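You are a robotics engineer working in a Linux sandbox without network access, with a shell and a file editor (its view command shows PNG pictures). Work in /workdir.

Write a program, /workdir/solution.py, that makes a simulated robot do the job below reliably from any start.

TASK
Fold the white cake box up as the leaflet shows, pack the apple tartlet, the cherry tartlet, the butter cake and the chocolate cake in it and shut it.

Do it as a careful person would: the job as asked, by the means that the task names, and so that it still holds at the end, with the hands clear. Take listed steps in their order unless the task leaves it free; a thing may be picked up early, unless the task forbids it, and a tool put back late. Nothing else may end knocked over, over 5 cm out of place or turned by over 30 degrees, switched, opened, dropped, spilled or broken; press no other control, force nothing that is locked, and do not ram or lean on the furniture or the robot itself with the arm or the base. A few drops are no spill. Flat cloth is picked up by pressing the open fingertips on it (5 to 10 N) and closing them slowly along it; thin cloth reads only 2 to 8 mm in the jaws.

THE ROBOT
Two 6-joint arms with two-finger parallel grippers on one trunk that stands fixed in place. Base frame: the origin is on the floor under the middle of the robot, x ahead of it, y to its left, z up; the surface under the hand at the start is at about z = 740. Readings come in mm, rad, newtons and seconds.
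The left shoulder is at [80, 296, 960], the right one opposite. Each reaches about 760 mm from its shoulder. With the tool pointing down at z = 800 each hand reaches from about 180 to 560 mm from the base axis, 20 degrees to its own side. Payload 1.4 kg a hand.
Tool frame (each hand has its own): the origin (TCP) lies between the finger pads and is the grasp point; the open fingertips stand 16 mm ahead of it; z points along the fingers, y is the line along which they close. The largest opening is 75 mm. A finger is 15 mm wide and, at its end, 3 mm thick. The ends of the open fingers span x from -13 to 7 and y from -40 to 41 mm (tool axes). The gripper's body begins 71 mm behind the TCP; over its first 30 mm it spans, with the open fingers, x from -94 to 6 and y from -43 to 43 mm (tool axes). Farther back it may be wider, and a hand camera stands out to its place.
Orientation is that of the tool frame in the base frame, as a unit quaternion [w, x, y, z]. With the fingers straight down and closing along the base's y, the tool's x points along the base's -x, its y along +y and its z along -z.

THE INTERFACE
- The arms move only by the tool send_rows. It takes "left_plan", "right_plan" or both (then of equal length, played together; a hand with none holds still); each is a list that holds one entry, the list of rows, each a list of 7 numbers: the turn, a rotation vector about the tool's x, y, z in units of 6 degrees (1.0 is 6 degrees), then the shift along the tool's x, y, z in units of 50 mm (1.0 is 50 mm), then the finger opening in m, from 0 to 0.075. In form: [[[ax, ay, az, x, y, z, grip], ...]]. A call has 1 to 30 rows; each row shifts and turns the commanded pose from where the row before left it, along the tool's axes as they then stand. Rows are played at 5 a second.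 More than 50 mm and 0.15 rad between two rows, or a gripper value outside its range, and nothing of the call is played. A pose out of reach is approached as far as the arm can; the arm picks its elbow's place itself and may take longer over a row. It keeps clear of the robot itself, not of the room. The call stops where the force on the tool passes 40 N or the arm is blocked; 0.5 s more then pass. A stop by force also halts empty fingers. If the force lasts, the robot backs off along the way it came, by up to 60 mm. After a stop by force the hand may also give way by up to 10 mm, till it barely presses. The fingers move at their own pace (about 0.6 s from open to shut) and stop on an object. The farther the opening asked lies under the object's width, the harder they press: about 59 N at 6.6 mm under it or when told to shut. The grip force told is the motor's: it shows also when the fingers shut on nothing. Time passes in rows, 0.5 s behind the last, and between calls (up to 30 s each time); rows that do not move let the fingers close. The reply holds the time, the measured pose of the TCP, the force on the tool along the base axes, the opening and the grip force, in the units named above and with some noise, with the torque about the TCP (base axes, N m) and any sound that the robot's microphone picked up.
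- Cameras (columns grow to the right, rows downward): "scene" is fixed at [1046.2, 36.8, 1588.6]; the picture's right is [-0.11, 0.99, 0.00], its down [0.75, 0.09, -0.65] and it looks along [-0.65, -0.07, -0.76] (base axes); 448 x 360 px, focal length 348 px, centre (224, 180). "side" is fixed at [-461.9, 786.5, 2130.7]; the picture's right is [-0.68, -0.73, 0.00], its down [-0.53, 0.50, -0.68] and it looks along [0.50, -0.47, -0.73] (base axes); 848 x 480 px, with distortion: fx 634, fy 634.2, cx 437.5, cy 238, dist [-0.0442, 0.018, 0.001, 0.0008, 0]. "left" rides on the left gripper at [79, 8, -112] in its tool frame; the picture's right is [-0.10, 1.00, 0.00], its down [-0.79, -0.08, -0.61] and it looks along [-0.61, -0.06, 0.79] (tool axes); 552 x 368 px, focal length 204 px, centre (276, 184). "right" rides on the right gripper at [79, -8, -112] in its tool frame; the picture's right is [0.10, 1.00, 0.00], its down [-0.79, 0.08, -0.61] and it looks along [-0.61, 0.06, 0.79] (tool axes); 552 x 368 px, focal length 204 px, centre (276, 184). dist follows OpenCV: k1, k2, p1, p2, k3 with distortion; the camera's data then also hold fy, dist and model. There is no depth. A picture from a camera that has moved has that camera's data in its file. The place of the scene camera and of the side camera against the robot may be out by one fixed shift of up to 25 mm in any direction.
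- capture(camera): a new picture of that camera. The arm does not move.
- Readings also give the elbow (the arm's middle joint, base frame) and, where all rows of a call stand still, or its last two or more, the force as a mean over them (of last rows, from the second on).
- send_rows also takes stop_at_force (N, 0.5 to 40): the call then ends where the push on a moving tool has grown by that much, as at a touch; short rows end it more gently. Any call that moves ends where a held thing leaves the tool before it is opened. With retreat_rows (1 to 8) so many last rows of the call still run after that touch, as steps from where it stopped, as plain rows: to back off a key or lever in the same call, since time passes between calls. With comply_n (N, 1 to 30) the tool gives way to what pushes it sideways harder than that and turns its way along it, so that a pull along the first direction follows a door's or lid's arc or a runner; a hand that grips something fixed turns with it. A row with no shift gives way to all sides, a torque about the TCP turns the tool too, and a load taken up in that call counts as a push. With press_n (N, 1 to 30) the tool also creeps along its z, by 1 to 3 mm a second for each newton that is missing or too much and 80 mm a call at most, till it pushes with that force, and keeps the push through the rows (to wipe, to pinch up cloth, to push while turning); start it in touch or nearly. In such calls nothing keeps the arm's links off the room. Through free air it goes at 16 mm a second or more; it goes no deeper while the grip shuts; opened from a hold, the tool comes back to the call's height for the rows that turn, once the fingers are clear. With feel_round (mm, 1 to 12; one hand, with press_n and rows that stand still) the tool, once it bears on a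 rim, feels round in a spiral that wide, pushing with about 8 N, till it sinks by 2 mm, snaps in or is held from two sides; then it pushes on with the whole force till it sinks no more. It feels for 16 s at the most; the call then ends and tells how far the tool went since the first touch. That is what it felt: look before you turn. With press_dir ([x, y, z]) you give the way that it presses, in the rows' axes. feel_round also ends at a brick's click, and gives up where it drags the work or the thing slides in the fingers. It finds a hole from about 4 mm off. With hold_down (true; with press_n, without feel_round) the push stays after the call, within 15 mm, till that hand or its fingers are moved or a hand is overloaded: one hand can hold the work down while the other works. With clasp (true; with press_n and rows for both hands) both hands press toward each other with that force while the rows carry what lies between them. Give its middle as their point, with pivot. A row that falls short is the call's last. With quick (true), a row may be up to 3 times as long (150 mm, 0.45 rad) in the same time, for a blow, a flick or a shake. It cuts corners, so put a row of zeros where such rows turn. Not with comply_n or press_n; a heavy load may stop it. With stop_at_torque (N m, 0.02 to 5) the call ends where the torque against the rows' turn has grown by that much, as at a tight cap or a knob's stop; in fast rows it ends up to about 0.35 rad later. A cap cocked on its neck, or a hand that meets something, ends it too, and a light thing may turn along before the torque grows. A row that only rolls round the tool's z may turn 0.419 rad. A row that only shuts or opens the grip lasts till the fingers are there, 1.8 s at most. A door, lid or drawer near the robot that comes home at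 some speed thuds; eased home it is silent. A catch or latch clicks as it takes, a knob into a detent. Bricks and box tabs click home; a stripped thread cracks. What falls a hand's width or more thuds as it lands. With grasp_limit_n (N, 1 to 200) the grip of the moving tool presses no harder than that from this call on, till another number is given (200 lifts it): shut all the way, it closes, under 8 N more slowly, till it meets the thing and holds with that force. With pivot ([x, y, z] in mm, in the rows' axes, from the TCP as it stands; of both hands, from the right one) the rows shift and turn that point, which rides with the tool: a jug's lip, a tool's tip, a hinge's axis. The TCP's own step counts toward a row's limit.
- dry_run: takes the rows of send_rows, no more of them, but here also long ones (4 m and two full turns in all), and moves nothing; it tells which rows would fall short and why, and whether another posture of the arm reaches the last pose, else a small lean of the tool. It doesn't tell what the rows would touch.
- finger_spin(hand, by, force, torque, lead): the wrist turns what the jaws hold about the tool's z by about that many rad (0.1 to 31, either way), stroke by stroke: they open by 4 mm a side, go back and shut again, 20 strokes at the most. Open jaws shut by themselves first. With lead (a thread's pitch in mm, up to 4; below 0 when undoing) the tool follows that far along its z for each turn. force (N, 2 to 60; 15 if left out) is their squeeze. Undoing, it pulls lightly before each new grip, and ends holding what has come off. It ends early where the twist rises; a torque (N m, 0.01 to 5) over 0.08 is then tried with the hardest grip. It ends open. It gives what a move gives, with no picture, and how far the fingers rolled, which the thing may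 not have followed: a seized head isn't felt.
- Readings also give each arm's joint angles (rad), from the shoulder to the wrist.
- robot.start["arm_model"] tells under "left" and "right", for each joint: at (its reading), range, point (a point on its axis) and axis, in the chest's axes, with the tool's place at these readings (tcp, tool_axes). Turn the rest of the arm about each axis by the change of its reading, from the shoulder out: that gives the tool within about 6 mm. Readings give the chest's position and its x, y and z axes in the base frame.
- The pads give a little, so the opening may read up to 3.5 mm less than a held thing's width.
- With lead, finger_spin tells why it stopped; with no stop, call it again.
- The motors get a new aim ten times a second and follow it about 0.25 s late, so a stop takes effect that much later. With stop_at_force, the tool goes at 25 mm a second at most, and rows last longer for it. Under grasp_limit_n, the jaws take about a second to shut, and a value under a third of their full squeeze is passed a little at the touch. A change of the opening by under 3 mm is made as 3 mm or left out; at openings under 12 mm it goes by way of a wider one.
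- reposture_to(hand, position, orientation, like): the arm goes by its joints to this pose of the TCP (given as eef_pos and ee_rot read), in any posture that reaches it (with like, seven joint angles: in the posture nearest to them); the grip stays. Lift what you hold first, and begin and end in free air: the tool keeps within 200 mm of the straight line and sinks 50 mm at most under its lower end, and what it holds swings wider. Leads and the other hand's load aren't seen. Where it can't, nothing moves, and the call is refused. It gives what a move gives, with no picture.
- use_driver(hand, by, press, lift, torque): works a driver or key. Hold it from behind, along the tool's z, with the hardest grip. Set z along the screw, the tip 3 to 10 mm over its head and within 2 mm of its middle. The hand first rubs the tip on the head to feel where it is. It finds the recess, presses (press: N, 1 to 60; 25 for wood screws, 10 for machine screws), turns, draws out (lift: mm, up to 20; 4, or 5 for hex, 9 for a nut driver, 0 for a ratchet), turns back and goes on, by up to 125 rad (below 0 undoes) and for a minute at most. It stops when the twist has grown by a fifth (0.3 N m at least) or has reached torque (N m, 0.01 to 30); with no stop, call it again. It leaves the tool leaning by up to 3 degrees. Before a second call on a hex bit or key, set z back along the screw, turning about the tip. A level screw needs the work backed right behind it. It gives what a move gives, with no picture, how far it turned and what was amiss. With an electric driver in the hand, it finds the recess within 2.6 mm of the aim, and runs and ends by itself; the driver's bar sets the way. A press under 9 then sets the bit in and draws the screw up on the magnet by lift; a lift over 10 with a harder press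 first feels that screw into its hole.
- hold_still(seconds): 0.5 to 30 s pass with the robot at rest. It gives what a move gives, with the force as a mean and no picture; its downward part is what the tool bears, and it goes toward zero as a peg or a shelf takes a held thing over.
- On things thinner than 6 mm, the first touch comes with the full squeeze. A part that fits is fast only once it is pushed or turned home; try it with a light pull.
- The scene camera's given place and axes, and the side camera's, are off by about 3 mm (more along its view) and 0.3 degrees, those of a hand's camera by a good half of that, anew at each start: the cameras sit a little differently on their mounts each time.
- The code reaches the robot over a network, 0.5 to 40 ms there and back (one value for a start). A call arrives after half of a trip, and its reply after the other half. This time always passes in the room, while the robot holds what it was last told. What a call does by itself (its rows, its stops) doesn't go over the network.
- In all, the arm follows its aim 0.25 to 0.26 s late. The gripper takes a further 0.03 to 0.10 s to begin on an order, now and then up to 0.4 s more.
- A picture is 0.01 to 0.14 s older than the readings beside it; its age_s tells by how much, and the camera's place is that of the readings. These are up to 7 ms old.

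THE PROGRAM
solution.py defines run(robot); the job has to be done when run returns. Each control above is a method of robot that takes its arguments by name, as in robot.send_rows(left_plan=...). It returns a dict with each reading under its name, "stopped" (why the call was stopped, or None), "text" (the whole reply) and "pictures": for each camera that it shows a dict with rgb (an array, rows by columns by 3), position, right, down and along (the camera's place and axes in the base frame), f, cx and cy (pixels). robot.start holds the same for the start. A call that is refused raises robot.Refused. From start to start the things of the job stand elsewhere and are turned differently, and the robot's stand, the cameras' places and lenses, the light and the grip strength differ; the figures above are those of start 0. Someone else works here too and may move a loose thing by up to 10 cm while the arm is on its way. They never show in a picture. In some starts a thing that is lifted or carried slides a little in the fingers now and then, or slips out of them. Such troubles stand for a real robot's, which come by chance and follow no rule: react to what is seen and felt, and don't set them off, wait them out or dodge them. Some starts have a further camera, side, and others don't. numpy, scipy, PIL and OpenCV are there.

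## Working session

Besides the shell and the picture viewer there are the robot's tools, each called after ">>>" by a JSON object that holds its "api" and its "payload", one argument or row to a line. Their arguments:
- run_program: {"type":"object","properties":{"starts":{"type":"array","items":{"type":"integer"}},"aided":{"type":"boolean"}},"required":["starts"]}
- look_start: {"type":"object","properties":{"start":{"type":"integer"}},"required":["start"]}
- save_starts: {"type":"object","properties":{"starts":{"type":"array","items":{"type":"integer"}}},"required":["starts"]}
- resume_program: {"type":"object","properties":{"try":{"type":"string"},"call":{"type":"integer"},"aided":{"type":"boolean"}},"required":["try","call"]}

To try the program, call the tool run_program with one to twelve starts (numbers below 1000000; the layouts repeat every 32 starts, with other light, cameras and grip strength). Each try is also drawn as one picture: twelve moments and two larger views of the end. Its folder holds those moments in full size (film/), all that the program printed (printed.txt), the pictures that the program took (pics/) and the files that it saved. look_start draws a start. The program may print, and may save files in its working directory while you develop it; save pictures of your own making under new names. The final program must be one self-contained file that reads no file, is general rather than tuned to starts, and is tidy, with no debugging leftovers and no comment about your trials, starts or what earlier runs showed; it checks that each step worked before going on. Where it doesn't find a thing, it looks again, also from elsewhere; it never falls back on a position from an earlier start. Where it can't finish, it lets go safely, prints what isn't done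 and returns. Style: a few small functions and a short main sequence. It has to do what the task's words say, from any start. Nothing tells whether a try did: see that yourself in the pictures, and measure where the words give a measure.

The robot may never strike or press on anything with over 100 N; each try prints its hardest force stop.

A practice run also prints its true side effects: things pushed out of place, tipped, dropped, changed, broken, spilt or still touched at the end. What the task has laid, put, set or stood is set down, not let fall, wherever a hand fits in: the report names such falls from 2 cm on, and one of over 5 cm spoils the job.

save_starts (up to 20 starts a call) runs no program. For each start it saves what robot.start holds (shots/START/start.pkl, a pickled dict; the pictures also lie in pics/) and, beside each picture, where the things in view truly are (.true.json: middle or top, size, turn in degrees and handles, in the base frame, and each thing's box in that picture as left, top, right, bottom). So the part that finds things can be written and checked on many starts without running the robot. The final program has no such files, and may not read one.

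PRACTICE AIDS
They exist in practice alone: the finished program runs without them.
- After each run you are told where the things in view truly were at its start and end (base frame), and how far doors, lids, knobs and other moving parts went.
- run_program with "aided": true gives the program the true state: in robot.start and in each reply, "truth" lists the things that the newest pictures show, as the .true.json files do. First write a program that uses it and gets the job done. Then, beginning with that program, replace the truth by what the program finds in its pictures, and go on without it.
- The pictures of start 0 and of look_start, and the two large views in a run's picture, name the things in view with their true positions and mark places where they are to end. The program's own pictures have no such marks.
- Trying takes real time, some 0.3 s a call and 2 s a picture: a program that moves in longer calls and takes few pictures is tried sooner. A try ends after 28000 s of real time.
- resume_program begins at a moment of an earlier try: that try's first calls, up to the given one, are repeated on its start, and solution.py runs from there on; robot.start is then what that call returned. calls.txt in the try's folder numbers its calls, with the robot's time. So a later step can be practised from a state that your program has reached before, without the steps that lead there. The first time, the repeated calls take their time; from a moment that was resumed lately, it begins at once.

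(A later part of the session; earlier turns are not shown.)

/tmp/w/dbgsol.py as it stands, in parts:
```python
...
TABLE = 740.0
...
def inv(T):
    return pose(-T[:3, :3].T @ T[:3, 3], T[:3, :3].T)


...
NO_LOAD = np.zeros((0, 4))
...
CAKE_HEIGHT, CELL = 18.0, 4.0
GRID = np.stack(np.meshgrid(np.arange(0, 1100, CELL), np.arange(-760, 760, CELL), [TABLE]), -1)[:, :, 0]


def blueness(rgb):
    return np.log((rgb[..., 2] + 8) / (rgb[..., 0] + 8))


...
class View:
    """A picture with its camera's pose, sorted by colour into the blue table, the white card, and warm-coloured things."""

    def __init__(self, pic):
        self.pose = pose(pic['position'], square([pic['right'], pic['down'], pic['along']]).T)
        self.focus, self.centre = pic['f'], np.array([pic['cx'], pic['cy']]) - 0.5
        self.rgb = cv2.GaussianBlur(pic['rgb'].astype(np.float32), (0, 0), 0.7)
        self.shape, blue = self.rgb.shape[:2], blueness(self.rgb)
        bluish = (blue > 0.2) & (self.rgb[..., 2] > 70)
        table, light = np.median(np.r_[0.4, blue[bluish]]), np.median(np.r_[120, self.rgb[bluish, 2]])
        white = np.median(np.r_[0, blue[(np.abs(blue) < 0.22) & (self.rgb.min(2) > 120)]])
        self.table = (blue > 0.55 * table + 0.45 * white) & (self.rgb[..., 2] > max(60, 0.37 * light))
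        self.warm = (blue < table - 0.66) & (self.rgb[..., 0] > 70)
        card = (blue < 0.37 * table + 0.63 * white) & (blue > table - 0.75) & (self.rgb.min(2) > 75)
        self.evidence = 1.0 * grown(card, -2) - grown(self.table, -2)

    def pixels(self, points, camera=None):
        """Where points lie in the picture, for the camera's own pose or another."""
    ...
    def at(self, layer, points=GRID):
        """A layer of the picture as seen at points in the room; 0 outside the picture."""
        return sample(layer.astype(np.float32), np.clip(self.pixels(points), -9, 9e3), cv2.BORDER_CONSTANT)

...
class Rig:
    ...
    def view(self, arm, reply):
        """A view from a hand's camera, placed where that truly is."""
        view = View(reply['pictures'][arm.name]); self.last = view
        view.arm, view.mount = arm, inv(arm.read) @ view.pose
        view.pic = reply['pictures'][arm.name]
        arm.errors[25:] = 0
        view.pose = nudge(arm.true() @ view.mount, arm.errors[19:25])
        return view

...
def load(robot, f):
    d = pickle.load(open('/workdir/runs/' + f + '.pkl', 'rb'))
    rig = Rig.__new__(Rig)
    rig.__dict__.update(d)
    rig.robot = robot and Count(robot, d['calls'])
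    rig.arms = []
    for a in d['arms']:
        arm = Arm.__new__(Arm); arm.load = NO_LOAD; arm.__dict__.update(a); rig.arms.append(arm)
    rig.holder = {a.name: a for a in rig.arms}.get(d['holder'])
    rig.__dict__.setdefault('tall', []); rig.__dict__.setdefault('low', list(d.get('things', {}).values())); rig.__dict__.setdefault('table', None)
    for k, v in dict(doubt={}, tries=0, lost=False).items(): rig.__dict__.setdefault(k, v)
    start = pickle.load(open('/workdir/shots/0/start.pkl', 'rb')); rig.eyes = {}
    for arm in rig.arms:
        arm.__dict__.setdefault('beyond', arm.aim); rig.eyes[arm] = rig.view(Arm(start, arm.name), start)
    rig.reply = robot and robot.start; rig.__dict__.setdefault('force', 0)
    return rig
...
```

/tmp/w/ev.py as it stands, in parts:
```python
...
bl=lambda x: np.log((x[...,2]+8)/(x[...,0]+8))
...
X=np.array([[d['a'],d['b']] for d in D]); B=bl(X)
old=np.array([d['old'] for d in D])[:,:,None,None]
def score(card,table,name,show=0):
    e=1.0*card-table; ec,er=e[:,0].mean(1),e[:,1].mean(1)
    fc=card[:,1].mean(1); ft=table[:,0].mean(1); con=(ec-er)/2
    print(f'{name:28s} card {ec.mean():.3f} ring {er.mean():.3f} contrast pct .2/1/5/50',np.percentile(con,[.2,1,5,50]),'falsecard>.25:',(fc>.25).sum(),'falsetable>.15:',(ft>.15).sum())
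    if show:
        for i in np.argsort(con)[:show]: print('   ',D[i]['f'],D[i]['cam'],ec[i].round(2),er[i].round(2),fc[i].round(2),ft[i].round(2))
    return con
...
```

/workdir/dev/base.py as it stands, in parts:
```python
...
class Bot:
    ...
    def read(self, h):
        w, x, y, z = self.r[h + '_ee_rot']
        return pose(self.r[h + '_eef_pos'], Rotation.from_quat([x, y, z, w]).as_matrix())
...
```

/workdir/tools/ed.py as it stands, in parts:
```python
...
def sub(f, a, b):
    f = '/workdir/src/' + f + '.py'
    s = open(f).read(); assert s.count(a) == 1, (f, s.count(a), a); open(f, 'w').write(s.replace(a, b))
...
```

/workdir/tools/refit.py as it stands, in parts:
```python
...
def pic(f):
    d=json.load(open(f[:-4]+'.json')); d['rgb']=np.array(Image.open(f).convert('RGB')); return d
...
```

View /workdir/view/a.png

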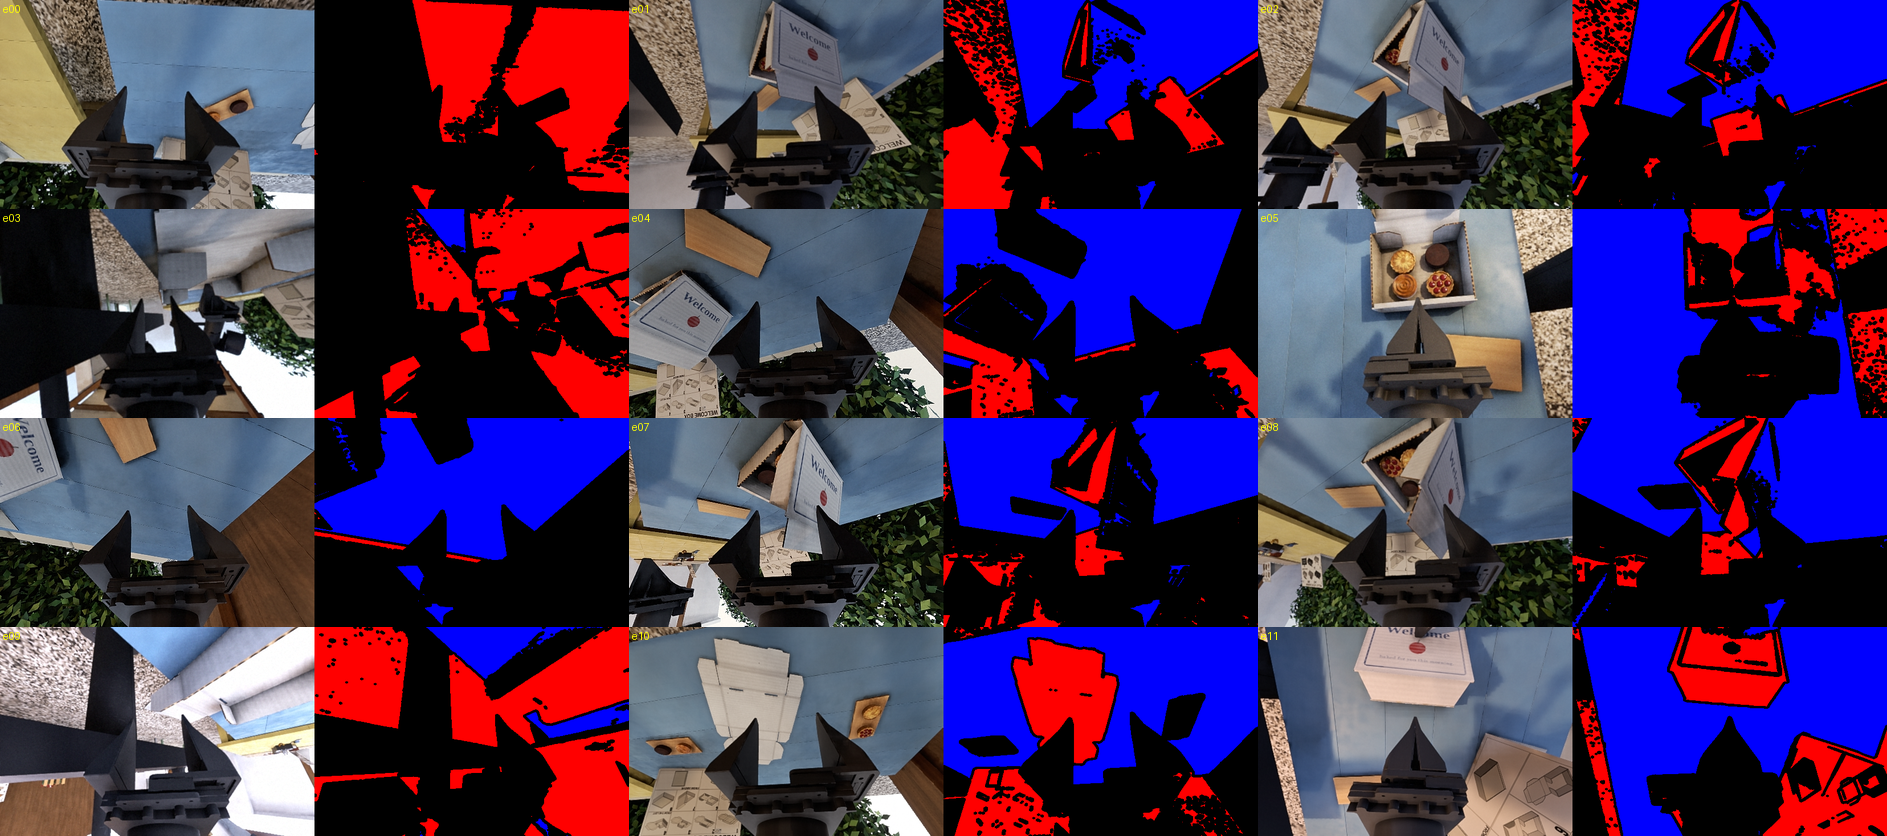

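```bash
cd /workdir && cat > /tmp/w/sub.py <<'E'
import sys; sys.path[:0]=['/tmp/w','/workdir/tools']
from refit import *
D=pickle.load(open('/tmp/w/pix2.pkl','rb'))
AREA=GRID[np.linalg.norm(GRID[...,:2]-(420,0),axis=-1)<240][None]
for d in D:
    f=d['f']; p=pickle.load(open(f,'rb'))['pic'] if f.endswith('pkl') else pic(f)
    rgb=cv2.GaussianBlur(p['rgb'].astype(np.float32),(0,0),0.7)
    d['all']=np.float16(rgb[3::8,3::8].reshape(-1,3))
pickle.dump(D,open('/tmp/w/pix2.pkl','wb'))
E
time python3 /tmp/w/sub.py; cat > /tmp/w/ev3.py <<'E'
import sys; sys.path[:0]=['/tmp/w','/workdir/tools']
from ev import *
keep=np.array(['5026' not in d['f'] for d in D])
A=np.float32([d['all'] for d in D]); BA=bl(A)
t,l,w=old[:,0],old[:,1],old[:,2]
score((B<0.37*t+0.63*w)&(B>t-0.75)&(X.min(-1)>75),(B>0.55*t+0.45*w)&(X[...,2]>np.maximum(60,0.37*l)),'present')
for key in('W','w'):
  W=np.array([d[key] for d in D]); wb=bl(W); rel=B-wb[:,None,None]; ra=BA-wb[:,None]
  for lo,pc in((.18,25),(.18,35),(.2,50),(.15,35)):
    T=np.array([np.percentile(np.r_[.4,r[(r>lo)&(a[:,2]>70)]],pc) for r,a in zip(ra,A)])[:,None,None]
    for c1,c2 in((.37,.55),(.45,.6),(.5,.65),(.5,.7)):
        score((rel<c1*T)&(rel>-.35)&(X.min(-1)>75),(rel>c2*T)&(X[...,2]>np.maximum(60,0.37*l)),f'{key} {lo} {pc} {c1} {c2}')
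E
python3 /tmp/w/ev3.py
```

```text
present                      card 0.954 ring -0.895 contrast pct .2/1/5/50 [0.298 0.498 0.723 0.964] falsecard>.25: 53 falsetable>.15: 5
W 0.18 25 0.37 0.55          card 0.947 ring -0.925 contrast pct .2/1/5/50 [0.347 0.571 0.765 0.967] falsecard>.25: 21 falsetable>.15: 19
W 0.18 25 0.45 0.6           card 0.955 ring -0.919 contrast pct .2/1/5/50 [0.368 0.577 0.763 0.968] falsecard>.25: 23 falsetable>.15: 16
W 0.18 25 0.5 0.65           card 0.959 ring -0.911 contrast pct .2/1/5/50 [0.372 0.573 0.756 0.968] falsecard>.25: 26 falsetable>.15: 13
W 0.18 25 0.5 0.7            card 0.959 ring -0.903 contrast pct .2/1/5/50 [0.381 0.567 0.755 0.964] falsecard>.25: 26 falsetable>.15: 11
W 0.18 35 0.37 0.55          card 0.952 ring -0.919 contrast pct .2/1/5/50 [0.396 0.575 0.761 0.967] falsecard>.25: 22 falsetable>.15: 15
W 0.18 35 0.45 0.6           card 0.959 ring -0.909 contrast pct .2/1/5/50 [0.395 0.576 0.757 0.967] falsecard>.25: 26 falsetable>.15: 10
W 0.18 35 0.5 0.65           card 0.961 ring -0.898 contrast pct .2/1/5/50 [0.395 0.564 0.737 0.964] falsecard>.25: 34 falsetable>.15: 8
W 0.18 35 0.5 0.7            card 0.962 ring -0.886 contrast pct .2/1/5/50 [0.371 0.554 0.723 0.961] falsecard>.25: 34 falsetable>.15: 6
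W 0.2 50 0.37 0.55           card 0.958 ring -0.905 contrast pct .2/1/5/50 [0.428 0.57  0.754 0.965] falsecard>.25: 28 falsetable>.15: 5
W 0.2 50 0.45 0.6            card 0.963 ring -0.889 contrast pct .2/1/5/50 [0.407 0.553 0.723 0.963] falsecard>.25: 40 falsetable>.15: 3
W 0.2 50 0.5 0.65            card 0.964 ring -0.870 contrast pct .2/1/5/50 [0.384 0.516 0.687 0.96 ] falsecard>.25: 53 falsetable>.15: 2
W 0.2 50 0.5 0.7             card 0.965 ring -0.853 contrast pct .2/1/5/50 [0.351 0.5   0.669 0.953] falsecard>.25: 53 falsetable>.15: 2
W 0.15 35 0.37 0.55          card 0.949 ring -0.921 contrast pct .2/1/5/50 [0.319 0.564 0.758 0.967] falsecard>.25: 20 falsetable>.15: 21
W 0.15 35 0.45 0.6           card 0.957 ring -0.911 contrast pct .2/1/5/50 [0.349 0.567 0.757 0.968] falsecard>.25: 25 falsetable>.15: 15
W 0.15 35 0.5 0.65           card 0.960 ring -0.900 contrast pct .2/1/5/50 [0.358 0.56  0.74  0.964] falsecard>.25: 33 falsetable>.15: 13
W 0.15 35 0.5 0.7            card 0.960 ring -0.889 contrast pct .2/1/5/50 [0.357 0.546 0.725 0.961] falsecard>.25: 33 falsetable>.15: 12
w 0.18 25 0.37 0.55          card 0.947 ring -0.924 contrast pct .2/1/5/50 [0.295 0.584 0.765 0.968] falsecard>.25: 21 falsetable>.15: 20
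w 0.18 25 0.45 0.6           card 0.955 ring -0.918 contrast pct .2/1/5/50 [0.296 0.578 0.761 0.968] falsecard>.25: 24 falsetable>.15: 17
w 0.18 25 0.5 0.65           card 0.958 ring -0.910 contrast pct .2/1/5/50 [0.303 0.568 0.756 0.968] falsecard>.25: 31 falsetable>.15: 15
w 0.18 25 0.5 0.7            card 0.958 ring -0.902 contrast pct .2/1/5/50 [0.305 0.562 0.755 0.964] falsecard>.25: 31 falsetable>.15: 12
w 0.18 35 0.37 0.55          card 0.952 ring -0.918 contrast pct .2/1/5/50 [0.303 0.582 0.762 0.967] falsecard>.25: 24 falsetable>.15: 15
w 0.18 35 0.45 0.6           card 0.958 ring -0.907 contrast pct .2/1/5/50 [0.303 0.57  0.755 0.967] falsecard>.25: 31 falsetable>.15: 10
w 0.18 35 0.5 0.65           card 0.961 ring -0.895 contrast pct .2/1/5/50 [0.309 0.549 0.73  0.964] falsecard>.25: 41 falsetable>.15: 8
w 0.18 35 0.5 0.7            card 0.961 ring -0.884 contrast pct .2/1/5/50 [0.305 0.532 0.717 0.961] falsecard>.25: 41 falsetable>.15: 7
w 0.2 50 0.37 0.55           card 0.957 ring -0.904 contrast pct .2/1/5/50 [0.311 0.569 0.748 0.966] falsecard>.25: 29 falsetable>.15: 9
w 0.2 50 0.45 0.6            card 0.962 ring -0.887 contrast pct .2/1/5/50 [0.308 0.54  0.717 0.963] falsecard>.25: 43 falsetable>.15: 5
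w 0.2 50 0.5 0.65            card 0.964 ring -0.870 contrast pct .2/1/5/50 [0.349 0.506 0.685 0.96 ] falsecard>.25: 61 falsetable>.15: 2
w 0.2 50 0.5 0.7             card 0.964 ring -0.852 contrast pct .2/1/5/50 [0.341 0.496 0.667 0.954] falsecard>.25: 61 falsetable>.15: 2
w 0.15 35 0.37 0.55          card 0.949 ring -0.920 contrast pct .2/1/5/50 [0.213 0.58  0.755 0.967] falsecard>.25: 21 falsetable>.15: 25
w 0.15 35 0.45 0.6           card 0.955 ring -0.909 contrast pct .2/1/5/50 [0.267 0.561 0.751 0.968] falsecard>.25: 28 falsetable>.15: 20
w 0.15 35 0.5 0.65           card 0.958 ring -0.898 contrast pct .2/1/5/50 [0.299 0.545 0.734 0.964] falsecard>.25: 36 falsetable>.15: 18
w 0.15 35 0.5 0.7            card 0.959 ring -0.888 contrast pct .2/1/5/50 [0.304 0.522 0.719 0.961] falsecard>.25: 36 falsetable>.15: 15
real	0m4.970s
user	0m3.863s
sys	0m0.834s
```

```bash
cd /workdir && cp -r src dev/src_ctx22a && cp /tmp/w/dbgsol.py /tmp/w/oldsol.py && python3 - <<'E'
import sys; sys.path.insert(0,'/workdir/tools')
from ed import *
print(open('/workdir/tools/ed.py').read())
E
cat src/c_arm.py src/i_pack.py; ls tools
```

```text
import re
def sub(f, a, b):
    f = '/workdir/src/' + f + '.py'
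    s = open(f).read(); assert s.count(a) == 1, (f, s.count(a), a); open(f, 'w').write(s.replace(a, b))
def func(f, name, new, indent=''):
    """Replace a function (or a method, with indent) by new text."""
    f = '/workdir/src/' + f + '.py'
    s = open(f).read()
    m = re.search(rf'^{indent}def {name}\(.*?\n(?=^{indent}def |^\S|\Z)', s, re.S | re.M)
    tail = m[0][len(m[0].rstrip('\n')):]
    open(f, 'w').write(s[:m.start()] + (new.strip('\n') + tail if new else '') + s[m.end():])

def finger_balls():
    balls = []
    for h, thick in ((1, 2.2), (8, 3.7), (16, 5.4), (25, 7.3), (35, 9.5), (47, 15), (60, 23), (72, 28)):
        for x in np.linspace(6 - thick / 2, min(-4 - h, 30 - 1.6 * h) + thick / 2, 2 + h // 14):
            balls += [(x, s * thick / 2, 16 - h, thick / 2) for s in (1, -1)]
    return np.array(balls)


FINGERS = finger_balls()
HAND = np.array([(79, 0, -112, 24), (42, 0, -115, 12), (12, 0, -115, 12), (-44, -38, -125, 27), (-44, 38, -125, 27), (-44, 0, -140, 34)]
                + [(x, y, -82, 17) for x in (-78, -44, -10) for y in (-28, 0, 28)], float)
JAWS = np.array([(x, s * y, z, 12) for s in (1, -1) for x, y, z in ((-86, 52, -56), (-45, 52, -42), (-4, 56, -52), (-5, 44, 8))], float)
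# The links' balls: how far along the link from its joint, how far out from it, radius.
LINKS = {3: np.array([(70, 0, 34), (60, 70, 34), (83, 72, 34), (0, 0, 48)]),
         2: np.array([(213, 11, 39), (156, 27, 33), (100, 35, 38), (28, 44, 79)]),
         1: np.array([(along, 0, 42) for along in (200, 150, 100, 50, 0)])}
NO_LOAD = np.zeros((0, 4))
STAND = [block(np.eye(4), (-90, -430, 790), (165, 430, 851)), block(np.eye(4), (-120, -80, 0), (60, 80, 1600))]


class Arm:
    """One arm: its kinematics, how far it truly is from its readings, and the rows that steer it."""

    # The unknown errors: joint offsets, sag per N m, play of the wrist, gain of two joints, base pose,
    # camera mount, and what is left over at a single picture.
    SPREAD = np.r_[1, 1.5, 1.5, 2.5, 2.5, 4, 0.07, 0.1, 0.3, 0.4, 0.3, 1.0, 0.5, 4, 4, 4, 0.6, 1, 0.3, np.repeat([1.7, 0.2, 0.9, 0.2], 3)]
    TYPICAL = np.r_[np.zeros(6), 0.03, 0.05, 0.5, 0.5, 0.25, np.zeros(20)]
    STIFFNESS = np.array([80, 80, 80, 10, 10, 10])
    MASS = np.array([0, 1.5, 1.0, 0.47, 0.37, 0.55])
    FRICTION = np.radians([0.18, 0.7, 0.5, 0.33, 0.38, 0.42])
    DROOP = np.radians([0, 0.3, -0.3, 0, 0, 0])

    def __init__(self, start, name):
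        model = start['arm_model'][name]
        self.name = name
        self.used = [i for i, a in enumerate(model['axis']) if np.any(a)]
        chest = pose(start['chest position'], square(start['chest axes']).T)
        self.at, self.range, point, axis = (np.array(model[k], float)[self.used] for k in ('at', 'range', 'point', 'axis'))
        self.point, self.axis = apply(chest, point), np.array([chest[:3, :3] @ unit(a) for a in axis])
        self.point[4] = self.point[5] + self.axis[5] * (self.axis[5] @ (self.point[4] - self.point[5]))
        self.tool = chest @ pose(model['tcp'], square(model['tool_axes']).T)
        self.twist = np.array([np.r_[np.c_[np.cross(EYE, a), np.cross(p, a)], np.zeros((1, 4))] for p, a in zip(self.point, self.axis)])
        self.shells = {joint: np.c_[self.point[joint] + link[:, :2] @ [along, np.cross(along, self.axis[joint])], link[:, 2]]
                       for joint, link in LINKS.items() for along in [unit(self.point[joint + 1] - self.point[joint])]}
        self.errors = self.TYPICAL.copy()
        self.hear(start)
        self.rebase()
        self.grip, self.load = self.width, NO_LOAD

    def links(self, q):
        """How each link has moved from where the model has it."""
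        return list(itertools.accumulate(np.moveaxis(screwed(self.twist, q - self.at), -3, 0), np.matmul))

    def chain(self, q):
        """The tool's pose as it is read."""
        return self.links(q)[5] @ self.tool

    def solve(self, T):
        """The joint angles for a pose, not checked against their ranges."""
        (across, bend, roll), hats = self.axis[[1, 4, 5]], self.twist[:, :3, :3]
        out, M = hats[1] @ Z, T @ inv(self.tool)
        flat = lambda v: v @ out + 1j * v[..., 2]
        wrist = M[..., :3, :] @ np.r_[self.point[4], 1] - self.point[0]
        yaw = np.arctan2(wrist @ across, wrist @ out) * self.axis[0, 2]
        back = screwed(hats[0], -yaw)
        R = back @ M[..., :3, :3]
        tilt = (np.arccos(roll @ across) - np.arccos(np.clip(R @ roll @ across, -1, 1))) * np.sign(hats[4] @ roll @ across)
        pitch = np.angle(flat(screwed(hats[4], tilt) @ roll) / flat(R @ roll))
        rest = screwed(hats[4], -tilt) @ screwed(hats[1], -pitch) @ R @ bend
        spin = np.arctan2(rest @ hats[4].T @ roll, rest @ bend)
        shoulder, upper, fore, last = flat(np.diff(self.point[:5], axis=0))
        reach = flat((back @ wrist[..., None])[..., 0]) - shoulder - last * np.exp(-1j * pitch)
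        cosine = (abs(reach) ** 2 - abs(upper) ** 2 - abs(fore) ** 2) / (2 * abs(upper * fore))
        fold = np.arccos(np.clip(cosine, -1, 1)) + np.angle(fore / upper)
        lift = np.angle((upper + fore * np.exp(-1j * fold)) / reach)
        return np.angle(np.exp(1j * (self.at + np.stack([yaw, lift, fold, pitch - lift - fold, tilt, spin], -1))))

    def slack(self, q):
        """Degrees left to the nearest joint limit.
        A stretched elbow counts as one, since the readings of pose and force go astray there."""
        return np.degrees(np.minimum(np.minimum(q - self.range[:, 0], self.range[:, 1] - q).min(-1), 0.6 * (q[..., 2] - 0.6)))

    def levers(self, q, masses, way):
        """The torque on each joint, in N m, of forces along one direction.
        Each link bears one, given as its point (x, y, z, 1) times its size."""
        links = np.stack(self.links(q), -3)
        beyond = np.flip(np.cumsum(np.flip(links @ masses[..., None], -3), -3), -3)
        R, local = links[..., :3, :3], beyond[..., :3, :] - links[..., :3, 3:] * beyond[..., 3:, :]
        speeds = self.twist[:, :3, :3] @ (np.swapaxes(R, -1, -2) @ local) + self.twist[:, :3, 3:] * beyond[..., 3:, :]
        return ((R @ speeds)[..., 0] @ np.asarray(way)[..., None])[..., 0] / 1000

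    def bend(self, q, x):
        """How far the joints truly are from their readings q, given the errors x."""
        middles = np.r_[(self.point[:-1] + self.point[1:]) / 2, [apply(self.tool, [-40, 0, -100])]]
        load = self.levers(q, self.MASS[:, None] * np.c_[middles, np.ones(6)], -9.81 * Z)
        d = x[:6] + np.r_[0, x[6:10], 0] * load + np.r_[x[11], 0, 0, 0, x[12], 0] * (q - [0.5, 0, 0, 0, 1.57, 0])
        d[..., 3] += x[10] * np.tanh(load[..., 3] / 0.05)
        return np.radians(d)

    def base(self, x):
        return nudge(pose(self.point[0]), x[13:19]) @ pose(-self.point[0])

    def true(self, q=None, x=None):
        """Where the tool truly is at the readings q."""
        q, x = self.q if q is None else q, self.errors if x is None else x
        return nudge(self.base(x) @ self.chain(q + self.bend(q, x)), x[25:31])

    def joints(self, T):
        """The readings at which the tool truly is at T."""
        x = self.errors
        real = self.solve(inv(self.base(x)) @ T @ inv(nudge(np.eye(4), x[25:31])))
        return real - self.bend(real, x)

    def balls(self, q, width, T=None):
        """As balls: the fingers with their load, the hand, the links, and all with the room that the robot keeps for open fingers."""
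        T, links = self.true(q) if T is None else T, self.links(q)
        fingers = np.r_[FINGERS + np.outer(np.sign(FINGERS[:, 1]), [0, width / 2, 0, 0]), self.load]
        hand, rest = moved(T, HAND), np.concatenate([moved(links[joint], shell) for joint, shell in self.shells.items()], -2)
        return moved(T, fingers), hand, rest, np.concatenate([moved(T, JAWS), hand, rest], -2)

    def leaning(self, place, lean, yaw, way=0):
        """The orientation for fingers at a place, turned by yaw, that lean toward the arm's base or by way beside it."""
        away = np.degrees(np.arctan2(*(place - self.point[0])[1::-1]))
        return turn(turn(Z, away + way) @ Y, -lean) @ turn(Z, away + yaw) @ DOWN

    def hear(self, reply):
        w, *v = reply[self.name + '_ee_rot']
        self.read = pose(reply[self.name + '_eef_pos'], rot(2 * np.arctan2(np.linalg.norm(v), w) * unit(v)))
        self.q = (np.array(reply[self.name + '_joint angles'])[self.used] + self.solve(self.read)) / 2
        self.width = reply[self.name + '_width']
        self.force = np.array(reply[self.name + '_force'])

    def rebase(self):
        self.sent, self.aim, self.beyond, self.lead = self.read, self.q, self.q, np.zeros(6)

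    def settle(self):
        """In free air: if the joints are not where they were sent, work out again what the robot was last told."""
        astray = np.any(np.abs(self.q - self.aim) > 2 * self.FRICTION + 0.006)
        if astray:
            self.sent = self.chain(self.q + self.lead * self.FRICTION - self.DROOP)
        return astray

    def give(self, q, push):
        """How far the joints must be sent beyond q for the tips to push as asked."""
        return self.levers(q, np.outer(np.arange(6) == 5, [*apply(self.tool, TIP), 1]), push) / self.STIFFNESS

    def lag(self, way):
        """The push along a direction that the tips lack to reach their aim."""
        give = self.give(self.q, way)
        return (give * self.STIFFNESS) @ (self.aim - self.q) / (give ** 2 @ self.STIFFNESS)

    def strength(self, q, way):
        """The hardest push along a direction for which the robot does not yet take the arm for blocked."""
        give = self.give(q, way)
        change = self.chain(q + give) - self.chain(q)
        return np.min([0.17 / np.abs(give).max(-1), 135 / np.linalg.norm(change[..., 3], axis=-1),
                       0.4 / np.linalg.norm(change[..., :3], axis=(-1, -2))], 0)

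    def row(self, q, grip, push):
        """The row that takes the joints to q. It leads them by what friction holds back and by the push."""
        q = np.clip(q, *self.range.T)
        self.lead = np.clip(self.lead + (q - self.aim) / 0.006, -1, 1)
        self.aim, self.beyond, self.grip = q, q + self.give(q, push), grip
        d = gap(self.sent, self.chain(np.clip(self.beyond + self.lead * self.FRICTION - self.DROOP, *self.range.T)))
        d /= max(1, np.linalg.norm(d[:3]) / 49, np.linalg.norm(d[3:]) / 8.5)
        self.sent = nudge(self.sent, d)
        return [*map(float, d[3:] / 6), *map(float, d[:3] / 50), float(np.clip(grip, 0, 75) / 1000)]




BERTHS = [(-35, 31, 21), (35, 31, 21), (-35, -28, 21), (35, -28, 21)]
CAKE = np.array([(17 * np.cos(a), 17 * np.sin(a), -9) for a in np.radians(range(0, 360, 60))])


def packed(rig):
    """The tops of the cakes that are in the box, in its frame, and of those still to be set.
    Till all are in, one that is off its berth has to move first."""
    tops = np.array(spot_cakes(rig))
    local = apply(inv(rig.box), tops)
    inside = np.all(np.abs(local[:, :2]) < (78, 62), 1)
    done = inside if inside.all() else cdist(local, BERTHS).min(1) < 16
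    return list(local[done]), [*tops[inside & ~done], *tops[~inside]]


def cake_blocks(tops):
    return [block(on_table(*top[:2], yaw), (-24, -14, 0), (24, 14, top[2] - TABLE)) for top in tops for yaw in (0, 60, 120)]


def gripping(arm, top, lean, width, scene, press=0):
    """Ways for the fingers to stand on either side of a cake, leaned that much about the line along which they close."""
    for yaw in range(-105, 106, 15):
        T = tool_at(top - (15 - lean / 12) * Z, arm.leaning(top, lean, yaw, yaw), TIP + (lean / 4.5 - 5) * X)
        yield arm, abs(yaw) / 40, [(pose(up * Z) @ T, width, scene, -press * (up == 0) * Z) for up in (TABLE + 78 - top[2], 25, 0)], top


def packing(rig, inside, outside, least):
    """For each cake outside: what stands round it, the way to take it, and the way to set it in the box with the same lean."""
    inside, scene, boards, plans = [apply(rig.box, top) for top in inside], rig.scene(['floor']), rig.low, []
    for k, top in enumerate(outside):
        rig.low, ways = cake_blocks(inside + outside[k + 1:]), []
        berths = [berth for berth in apply(rig.box, BERTHS) if all(np.linalg.norm((berth - other)[:2]) > 42 for other in inside)]
        for arm, lean in itertools.product(rig.arms, (0, 10, 20, 28, 35, 42)):
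            for score, take in rig.ranked(gripping(arm, top, lean, 75, scene, 10))[:1]:
                sets = ((arm, cost + n / 2, *rest) for n, berth in enumerate(berths)
                        for _, cost, *rest in gripping(arm, berth, lean, 60, scene))
                ways += [(min(score, 12) + 2 * other - lean / 10, take, put) for other, put in rig.ranked(sets, least=least)[:1]]
        if ways:
            plans.append((rig.low, *max(ways, key=lambda way: way[0])[1:]))
            inside.append(plans[-1][2][3])
    rig.low = boards
    return len(plans) == len(outside) and plans


def cake_near(view, top):
    seen = min((seen for *_, seen in view.cakes(top)), key=lambda seen: np.linalg.norm(seen - top), default=top + 99); log('  cake off', seen - top)
    if np.linalg.norm(seen - top) > 28:
        raise Trouble('a cake is not where it was')
    return seen


def take(rig, option):
    """Come over a cake, look where it is, feel how high it stands, grip it lightly and lift it."""
    arm, _, ((above, *_), _, (T, *_)), top = option
    rig.make_room(rig.other(arm))
    rig.travel(arm, above, 75)
    rig.go(arm, pose(32 * Z) @ T, step=10)
    view = rig.snap(arm); note_cake(rig, view, top)
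    seen, heights, presses = cake_near(view, top), (32, 32, 32, 26, 20, 14, 9, 5, 1, -2, -3, -3, -3, -3), np.r_[np.zeros(9), 2, 4, 6, 7, 7]
    rig.move(arm, [pose(seen - top + up * Z) @ T for up in heights], push=np.outer(presses, -Z))
    fingers = arm.balls(arm.q, arm.width)[0]
    seen = cake_near(view, np.r_[seen[:2], np.min(fingers[:, 2] - fingers[:, 3]) + CAKE_HEIGHT]); log('  felt top', seen[2] - top[2])
    T = pose(seen - top + Z) @ T
    for _ in range(3):
        rig.move(arm, [pose(up * Z) @ T for up in (0, 2, 4, 2, 0, 0)], 75); peek(rig, 'round', arm)
        rig.move(arm, [T] * 8, 0, grasp_limit_n=LIGHT); peek(rig, 'gripped', arm)
        if arm.width < 48:  # Any wider, the fingers barely touch.
            break
    if not 38 < arm.width < 56:
        raise Trouble('missed a cake')
    arm.load, arm.source = np.c_[apply(inv(T), seen + CAKE), np.full(len(CAKE), 9)], T
    rig.go(arm, pose((seen - top) * (1, 1, 0)) @ above, step=8); peek(rig, 'lifted', arm)


def carry(rig, arm, T):
    """Take a cake straight across if that way is free."""
    way = arm.joints(np.array(line(arm.true(arm.aim), T, 20)))
    if rig.margin(arm, way, arm.width, rig.scene(), rig.body(rig.other(arm))).min() > 0:
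        rig.go(arm, T, step=20)
    else:
        rig.travel(arm, T)


def set_down(rig, arm, T):
    rig.move(arm, [pose(up * Z) @ T for up in (54, 47, 40, 33, 26, 19, 12, 7, 3, 1, 0, -1)]); peek(rig, 'set', arm)
    arm.load = NO_LOAD
    rig.move(arm, [T] * 3 + line(T, pose(60 * Z) @ T, 8), 60); peek(rig, 'left', arm)


def pack(rig, _):
    """Set each cake that is still outside on a free part of the box's floor, and count them again."""
    inside, outside = packed(rig)
    plan = functools.partial(packing, rig, inside, outside)
    plans = arrange(rig, 'pack the cakes', plan, [(390, 0, -75), (400, 0, -15)]) if outside else []
    box, boards = rig.box, rig.low
    for rig.low, grasp, (arm, _, stations, _) in plans:
        log('plan pack', arm.name, grasp[3].round(), apply(inv(box), stations[-1][0][:3, 3]).round(), 'lean', np.degrees(np.arccos(-stations[0][0][2, 2])))
        take(rig, grasp)
        carry(rig, arm, rig.box @ inv(box) @ stations[0][0])
        rig.look(arm); peek(rig, 'over', arm)
        set_down(rig, arm, rig.box @ inv(box) @ stations[-1][0]); log('   cakes', true_cakes(rig))
    rig.low = boards
    rig.angles['cakes'] = len(packed(rig)[0])
F
L
R
S
V
X
an1.py
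an2.py
an3.py
an4.py
an5.py
an6.py
b.sh
b2.sh
beam.py
bel.py
beleval.py
bends.py
cakes.py
cakeviews.py
chartall.py
chartv.py
ck.py
ckeval.py
col.py
colstats.py
dry.py
ed.py
edges.py
evid.py
feed.py
fitcol.py
fitcol2.py
fitcol3.py
fitcol4.py
fitcol5.py
fitcol6.py
geom.py
gr2.py
gr3.py
grips.py
hull.py
labels.py
lever.py
likeval.py
lk.py
lows.py
m.py
map1.py
map2.py
map3.py
maps.py
mapx.py
ortho.py
pair.py
pix.py
plan1.py
prys.py
r.sh
reach.py
refit.py
rolls.py
sides.py
strip.py
summ.py
t1.py
t2.py
t3.py
t4.py
t5.py
top.py
util.py
white.py
why.py
x.sh
```

```bash
cd /workdir && python3 - <<'E'
import sys; sys.path.insert(0,'/workdir/tools')
from ed import *
sub('d_vis',"""GRID = np.stack(np.meshgrid(np.arange(0, 1100, CELL), np.arange(-760, 760, CELL), [TABLE]), -1)[:, :, 0]
""","""GRID = np.stack(np.meshgrid(np.arange(0, 1100, CELL), np.arange(-760, 760, CELL), [TABLE]), -1)[:, :, 0]
MIDDLE = GRID[None, np.linalg.norm(GRID[..., :2] - (430, 0), axis=-1) < 220]
""")
sub('d_vis','''    """A picture with its camera's pose, sorted by colour into the blue table, the white card, and warm-coloured things."""

    def __init__(self, pic):''','''    """A picture with its camera's pose, sorted by colour into the blue table, the white card, and warm-coloured things.
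    The brightest colour that this camera has seen in the middle of the table is taken for white."""

    def __init__(self, pic, white=np.zeros(3)):''')
sub('d_vis','''        self.rgb = cv2.GaussianBlur(pic['rgb'].astype(np.float32), (0, 0), 0.7)
        self.shape, blue = self.rgb.shape[:2], blueness(self.rgb)
        bluish = (blue > 0.2) & (self.rgb[..., 2] > 70)
        table, light = np.median(np.r_[0.4, blue[bluish]]), np.median(np.r_[120, self.rgb[bluish, 2]])
        white = np.median(np.r_[0, blue[(np.abs(blue) < 0.22) & (self.rgb.min(2) > 120)]])
        self.table = (blue > 0.55 * table + 0.45 * white) & (self.rgb[..., 2] > max(60, 0.37 * light))
        self.warm = (blue < table - 0.66) & (self.rgb[..., 0] > 70)
        card = (blue < 0.37 * table + 0.63 * white) & (blue > table - 0.75) & (self.rgb.min(2) > 75)
''','''        rgb = cv2.GaussianBlur(pic['rgb'].astype(np.float32), (0, 0), 0.7)
        middle = self.at(rgb, MIDDLE)[0]
        self.white = max(white, np.median(middle[np.argsort(middle.min(1))[-400:]], 0), key=min)
        self.rgb = rgb * np.float32((self.white.mean() + 1) / (self.white + 1))
        self.shape, blue = self.rgb.shape[:2], blueness(self.rgb)
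        bluish = (blue > 0.2) & (self.rgb[..., 2] > 70)
        table, light = np.median(np.r_[0.4, blue[bluish]]), np.median(np.r_[120, self.rgb[bluish, 2]])
        self.table = (blue > 0.55 * table) & (self.rgb[..., 2] > max(60, 0.37 * light))
        self.warm = (blue < -0.2) & (self.rgb[..., 0] > 70)
        card = (blue < 0.35 * table) & (blue > -0.3) & (self.rgb.min(2) > 75)
''')
sub('e_rig',"""        view = View(reply['pictures'][arm.name]); self.last = view
        view.arm, view.mount = arm, inv(arm.read) @ view.pose
""","""        view = View(reply['pictures'][arm.name], arm.white); self.last = view
        view.arm, view.mount, arm.white = arm, inv(arm.read) @ view.pose, view.white
""")
sub('c_arm',"""        self.errors = self.TYPICAL.copy()
""","""        self.errors, self.white = self.TYPICAL.copy(), np.zeros(3)
""")
sub('dbg',"arm.load = NO_LOAD; arm.__dict__.update(a)","arm.load = NO_LOAD; arm.white = np.zeros(3); arm.__dict__.update(a)")
E
cat src/[a-k]_*.py src/dbg.py > /tmp/w/dbgsol.py; cat tools/ckeval.py tools/chartall.py tools/likeval.py tools/beleval.py | cut -c1-260
```

```text
import sys; sys.path.insert(0,'/workdir')
from solution import *
import glob
def cakes(self, around, r=24.5, w=0.35, deep=18, thr=0.3):
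    steps = np.arange(-80, 81) * 1.5
    grid, near = around + np.stack(np.meshgrid(steps, steps, [0]), -1)[:, :, 0], steps[60:101] + 1j * steps[60:101, None]
    ring, disc = np.exp(2j * np.angle(near) - (np.abs(near) - r) ** 2 / 4), np.abs(near) < 21
    over = lambda layer, kernel: cv2.filter2D(np.float32(layer), -1, kernel / np.abs(ring).sum(), borderType=cv2.BORDER_CONSTANT)
    def rim(depth, arc):
        light = np.log(self.at(self.rgb, grid - depth * Z) + 12)
        slope = (cv2.Sobel(light, -1, 1, 0) + 1j * cv2.Sobel(light, -1, 0, 1)) ** 2
        edge = slope.sum(2) / (np.abs(slope).sum(2) + 0.3)
        return over(edge.real, arc.real) + over(edge.imag, arc.imag)
    front = (near * complex(*(self.pose[:3, 3] - around)[:2]).conjugate()).real > 0
    fit = (1 - w) * rim(0, ring) + 2 * w * rim(deep, ring * front)
    rgb = self.at(self.rgb, grid)
    warm, green = (over(layer, disc * np.abs(ring).sum() / disc.sum()) for layer in (rgb[..., 0] > 1.2 * rgb[..., 2], rgb[..., 1]))
    peaks = (fit > thr) & (warm > 0.6) & (fit == cv2.dilate(fit, np.ones((25, 25))))
    return list(zip(fit[peaks], green[peaks], grid[peaks]))
if __name__=='__main__':
  D=[]
  for f in sorted(glob.glob('/workdir/runs/053_*/cake*.pkl')):
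    d=pickle.load(open(f,'rb')); v=View(d['pic']); v.pose=d['pose']; D.append((f,d,v))
  print(len(D))
  for kw in eval(sys.argv[1]):
    R=collections.defaultdict(list); false=[]; miss=0
    for f,d,v in D:
        found=cakes(v,d['top'],**kw); tr=[t for t in d['truth'] or [] if t['name'].endswith(('tartlet','cake'))]
        close=v.pose[2,3]<TABLE+200; u=unit((v.pose[:3,3]-d['top'])[:2]); used=set()
        for t in tr:
            c=np.array(t['centre'])
            ds=[np.linalg.norm((p-c)[:2]) for _,_,p in found]
            if ds and min(ds)<28: used.add(int(np.argmin(ds)))
            if np.linalg.norm((c-d['top'])[:2])>(25 if close else 90): continue
            if not ds or min(ds)>28: miss+=1; continue
            s,g,p=found[int(np.argmin(ds))]; e=(p-c)[:2]
            R[close,t['name'][:4]].append((s,e@u,e[0]*u[1]-e[1]*u[0]))
        false+=[round(float(found[k][0]),2) for k in range(len(found)) if k not in used]
    print(kw,'miss',miss,'false',sorted(false)[::-1][:8])
    for k,v in sorted(R.items()):
        v=np.array(v); print('  ',k,len(v),'score',(100*np.percentile(v[:,0],[0,50])).round(),'toward',np.percentile(v[:,1],[0,10,50,90,100]),'side',v[:,2].std().round(1))
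"""obstacles of each layout from its start pictures -> shots/charts.pkl, view/out.png"""
import sys,pickle,json,glob; sys.path.insert(0,'/workdir')
from solution import *
def truth(n):
    return {t['name']: t for f in glob.glob(f'/workdir/shots/{n}/pics/*.true.json') for t in json.load(open(f))['things']}
def picture(rig, views):
    im=np.median([np.dstack([np.where(v.at(np.ones(v.shape))>.5,v.at(v.rgb[...,c]),0) for c in range(3)]) for v in views[:1]],0).astype(np.uint8).copy()
    px=lambda P: np.int32((np.array(P)[:,:2]-GRID[0,0,:2])/CELL)
    cv2.polylines(im,[px(rig.table)],True,(0,255,0))
    for bs,c in ((rig.low,(255,255,0)),(rig.tall,(255,0,0))):
        for b in bs:
            T=inv(np.r_[b[:,:4],[[0,0,0,1]]]); cv2.polylines(im,[px(apply(T,b[:,4]*[[1,1,0],[1,-1,0],[-1,-1,0],[-1,1,0]]))],True,c)
    cv2.polylines(im,[px(f[0]) for f in faces(rig.box,rig.angles)[1::3]],True,(255,0,255))
    return np.rot90(im[::-1],1)[:,::1]
if __name__=='__main__':
  out={}; ims=[]
  for n in range(32):
    st=pickle.load(open(f'/workdir/shots/{n}/start.pkl','rb')); b=truth(n)['white cake box']
    class R: start=st
    rig=Rig(R); rig.place=np.array([*b['centre'][:2],b['yaw']]); views=[]
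    for cam in ('left','right','scene'):
        v=View(st['pictures'][cam])
        for p in v.search(rig.place,{})[:1]:
            C=inv(on_table(*p))@v.pose; f=v.fit(C,np.diag(np.square([25,25,15,4,4,4.])),{}, {}, FAR)
            if f: v.pose=rig.box@nudge(C,f[0]); views.append(v)
    chart(rig,views); out[n]=(rig.table,rig.tall,rig.low); ims.append(picture(rig,views[::-1])); print(n,len(rig.low),len(rig.tall),end=' | ')
  pickle.dump(out,open('/workdir/shots/charts.pkl','wb'))
  from PIL import Image
  Image.fromarray(np.vstack([np.hstack(ims[i:i+4]) for i in range(0,16,4)])).save('/workdir/view/out.png')
import os; os.environ['OMP_NUM_THREADS'] = os.environ['OPENBLAS_NUM_THREADS'] = '1'
import sys, pickle, glob; sys.path.insert(0,'/workdir'); sys.path.insert(0,'/tmp')
import numpy as np, cv2, solution as S, old_solution as O
cv2.setNumThreads(0)
from multiprocessing import Pool
def one(f):
    d = pickle.load(open(f, 'rb')); ta = S.true_angles(d['truth'])
    loose = [k for k, v in d['free'].items() if v == 8 and k in ta]
    if not loose: return
    out = []
    for M in (O, S):
        v = M.View(d['pic']); v.pose = d['C']
        a, _ = M.likeliest([v], np.eye(4), {**d['angles'], **ta}, loose)
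        out.append(max(abs(a[k] - ta[k]) for k in loose))
    return f[14:], loose, out
if __name__ == '__main__':
    fs = [f for r in sys.argv[1:] for f in sorted(glob.glob(f'/workdir/runs/{r}_start*/look*.pkl'))]
    with Pool(2) as p: rows = [r for r in p.map(one, fs, 20) if r]
    e = np.array([r[2] for r in rows]); print(len(e), 'over 15:', (e > 15).sum(0), 'over 30:', (e > 30).sum(0))
    for r in rows:
        if r[2][1] > 25: print(r[0], [S.short(k) for k in r[1]], np.round(r[2]))
"""False alarms and misses of belies on saved looks"""
import os; os.environ['OMP_NUM_THREADS'] = os.environ['OPENBLAS_NUM_THREADS'] = '1'
import sys, pickle, glob; sys.path.insert(0,'/workdir')
import numpy as np, cv2, solution as S
from solution import *
cv2.setNumThreads(0)
from multiprocessing import Pool
def old(v, C, state):
    inside = grown(v.silhouette(np.eye(4), state, C), -4)
    return np.sum(inside & v.table & (v.tint > -0.13)) > 0.04 * v.card[inside].sum() + 60
def new(v, C, state):
    pts = v.outline(C, state)
    if not pts: return 0, 0, 0, 0
    poses = panel_poses(inv(C), state)
    uv = v.pixels(np.vstack([apply(poses[n], P) for n, P, _ in pts]), np.eye(4)); out = np.vstack([p[2] for p in pts])
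    res = []
    for a, b in ((-7, 5), (-12, 6)):
        rgb = sample(v.rgb, uv[:, None] + out[:, None] * np.arange(a, b + 1)[:, None])
        tab = sample(np.float32(v.table), uv[:, None] + out[:, None] * np.arange(a, b + 1)[:, None])
        res += [int(np.sum((tab.min(1) > 0.5) & (np.ptp(np.log(rgb + 8), axis=1).max(1) < t))) for t in (0.12, 0.2)]
    return (*res, len(uv))
def one(f):
    d = pickle.load(open(f, 'rb')); v = View(d['pic']); rng = np.random.default_rng(hash(f) % 1000)
    ta = true_angles(d['truth']); rows = []
    for shift in (0, rng.uniform(15, 100)):
        a = rng.uniform(0, 6.28); C = pose([shift * np.cos(a), shift * np.sin(a), 0]) @ d['C']
        v.stats = 0, 0, 0
        fit = v.fit(C, d['S'], d['angles'], d['free'], NEAR if shift or np.sqrt(d['S'][0, 0]) < 6 else FAR)
        C2, ang = (nudge(C, fit[0]), fit[2]) if fit else (C, d['angles'])
        err = max([abs(ang.get(k, 0) - a) for k, a in ta.items()], default=0)
        rows.append((f, shift, bool(fit), err, np.linalg.norm((C2 - d['C'])[:3, 3]), old(v, C2, ang), new(v, C2, ang), v.stats))
    return rows
if __name__ == '__main__':
    fs = [f for r in sys.argv[1:] for f in sorted(glob.glob(f'/workdir/runs/{r}_start*/look*.pkl'))]
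    with Pool(2) as p: rows = [r for rs in p.map(one, fs, 20) for r in rs]
    pickle.dump(rows, open('/tmp/bel.pkl', 'wb')); print(len(rows))
```

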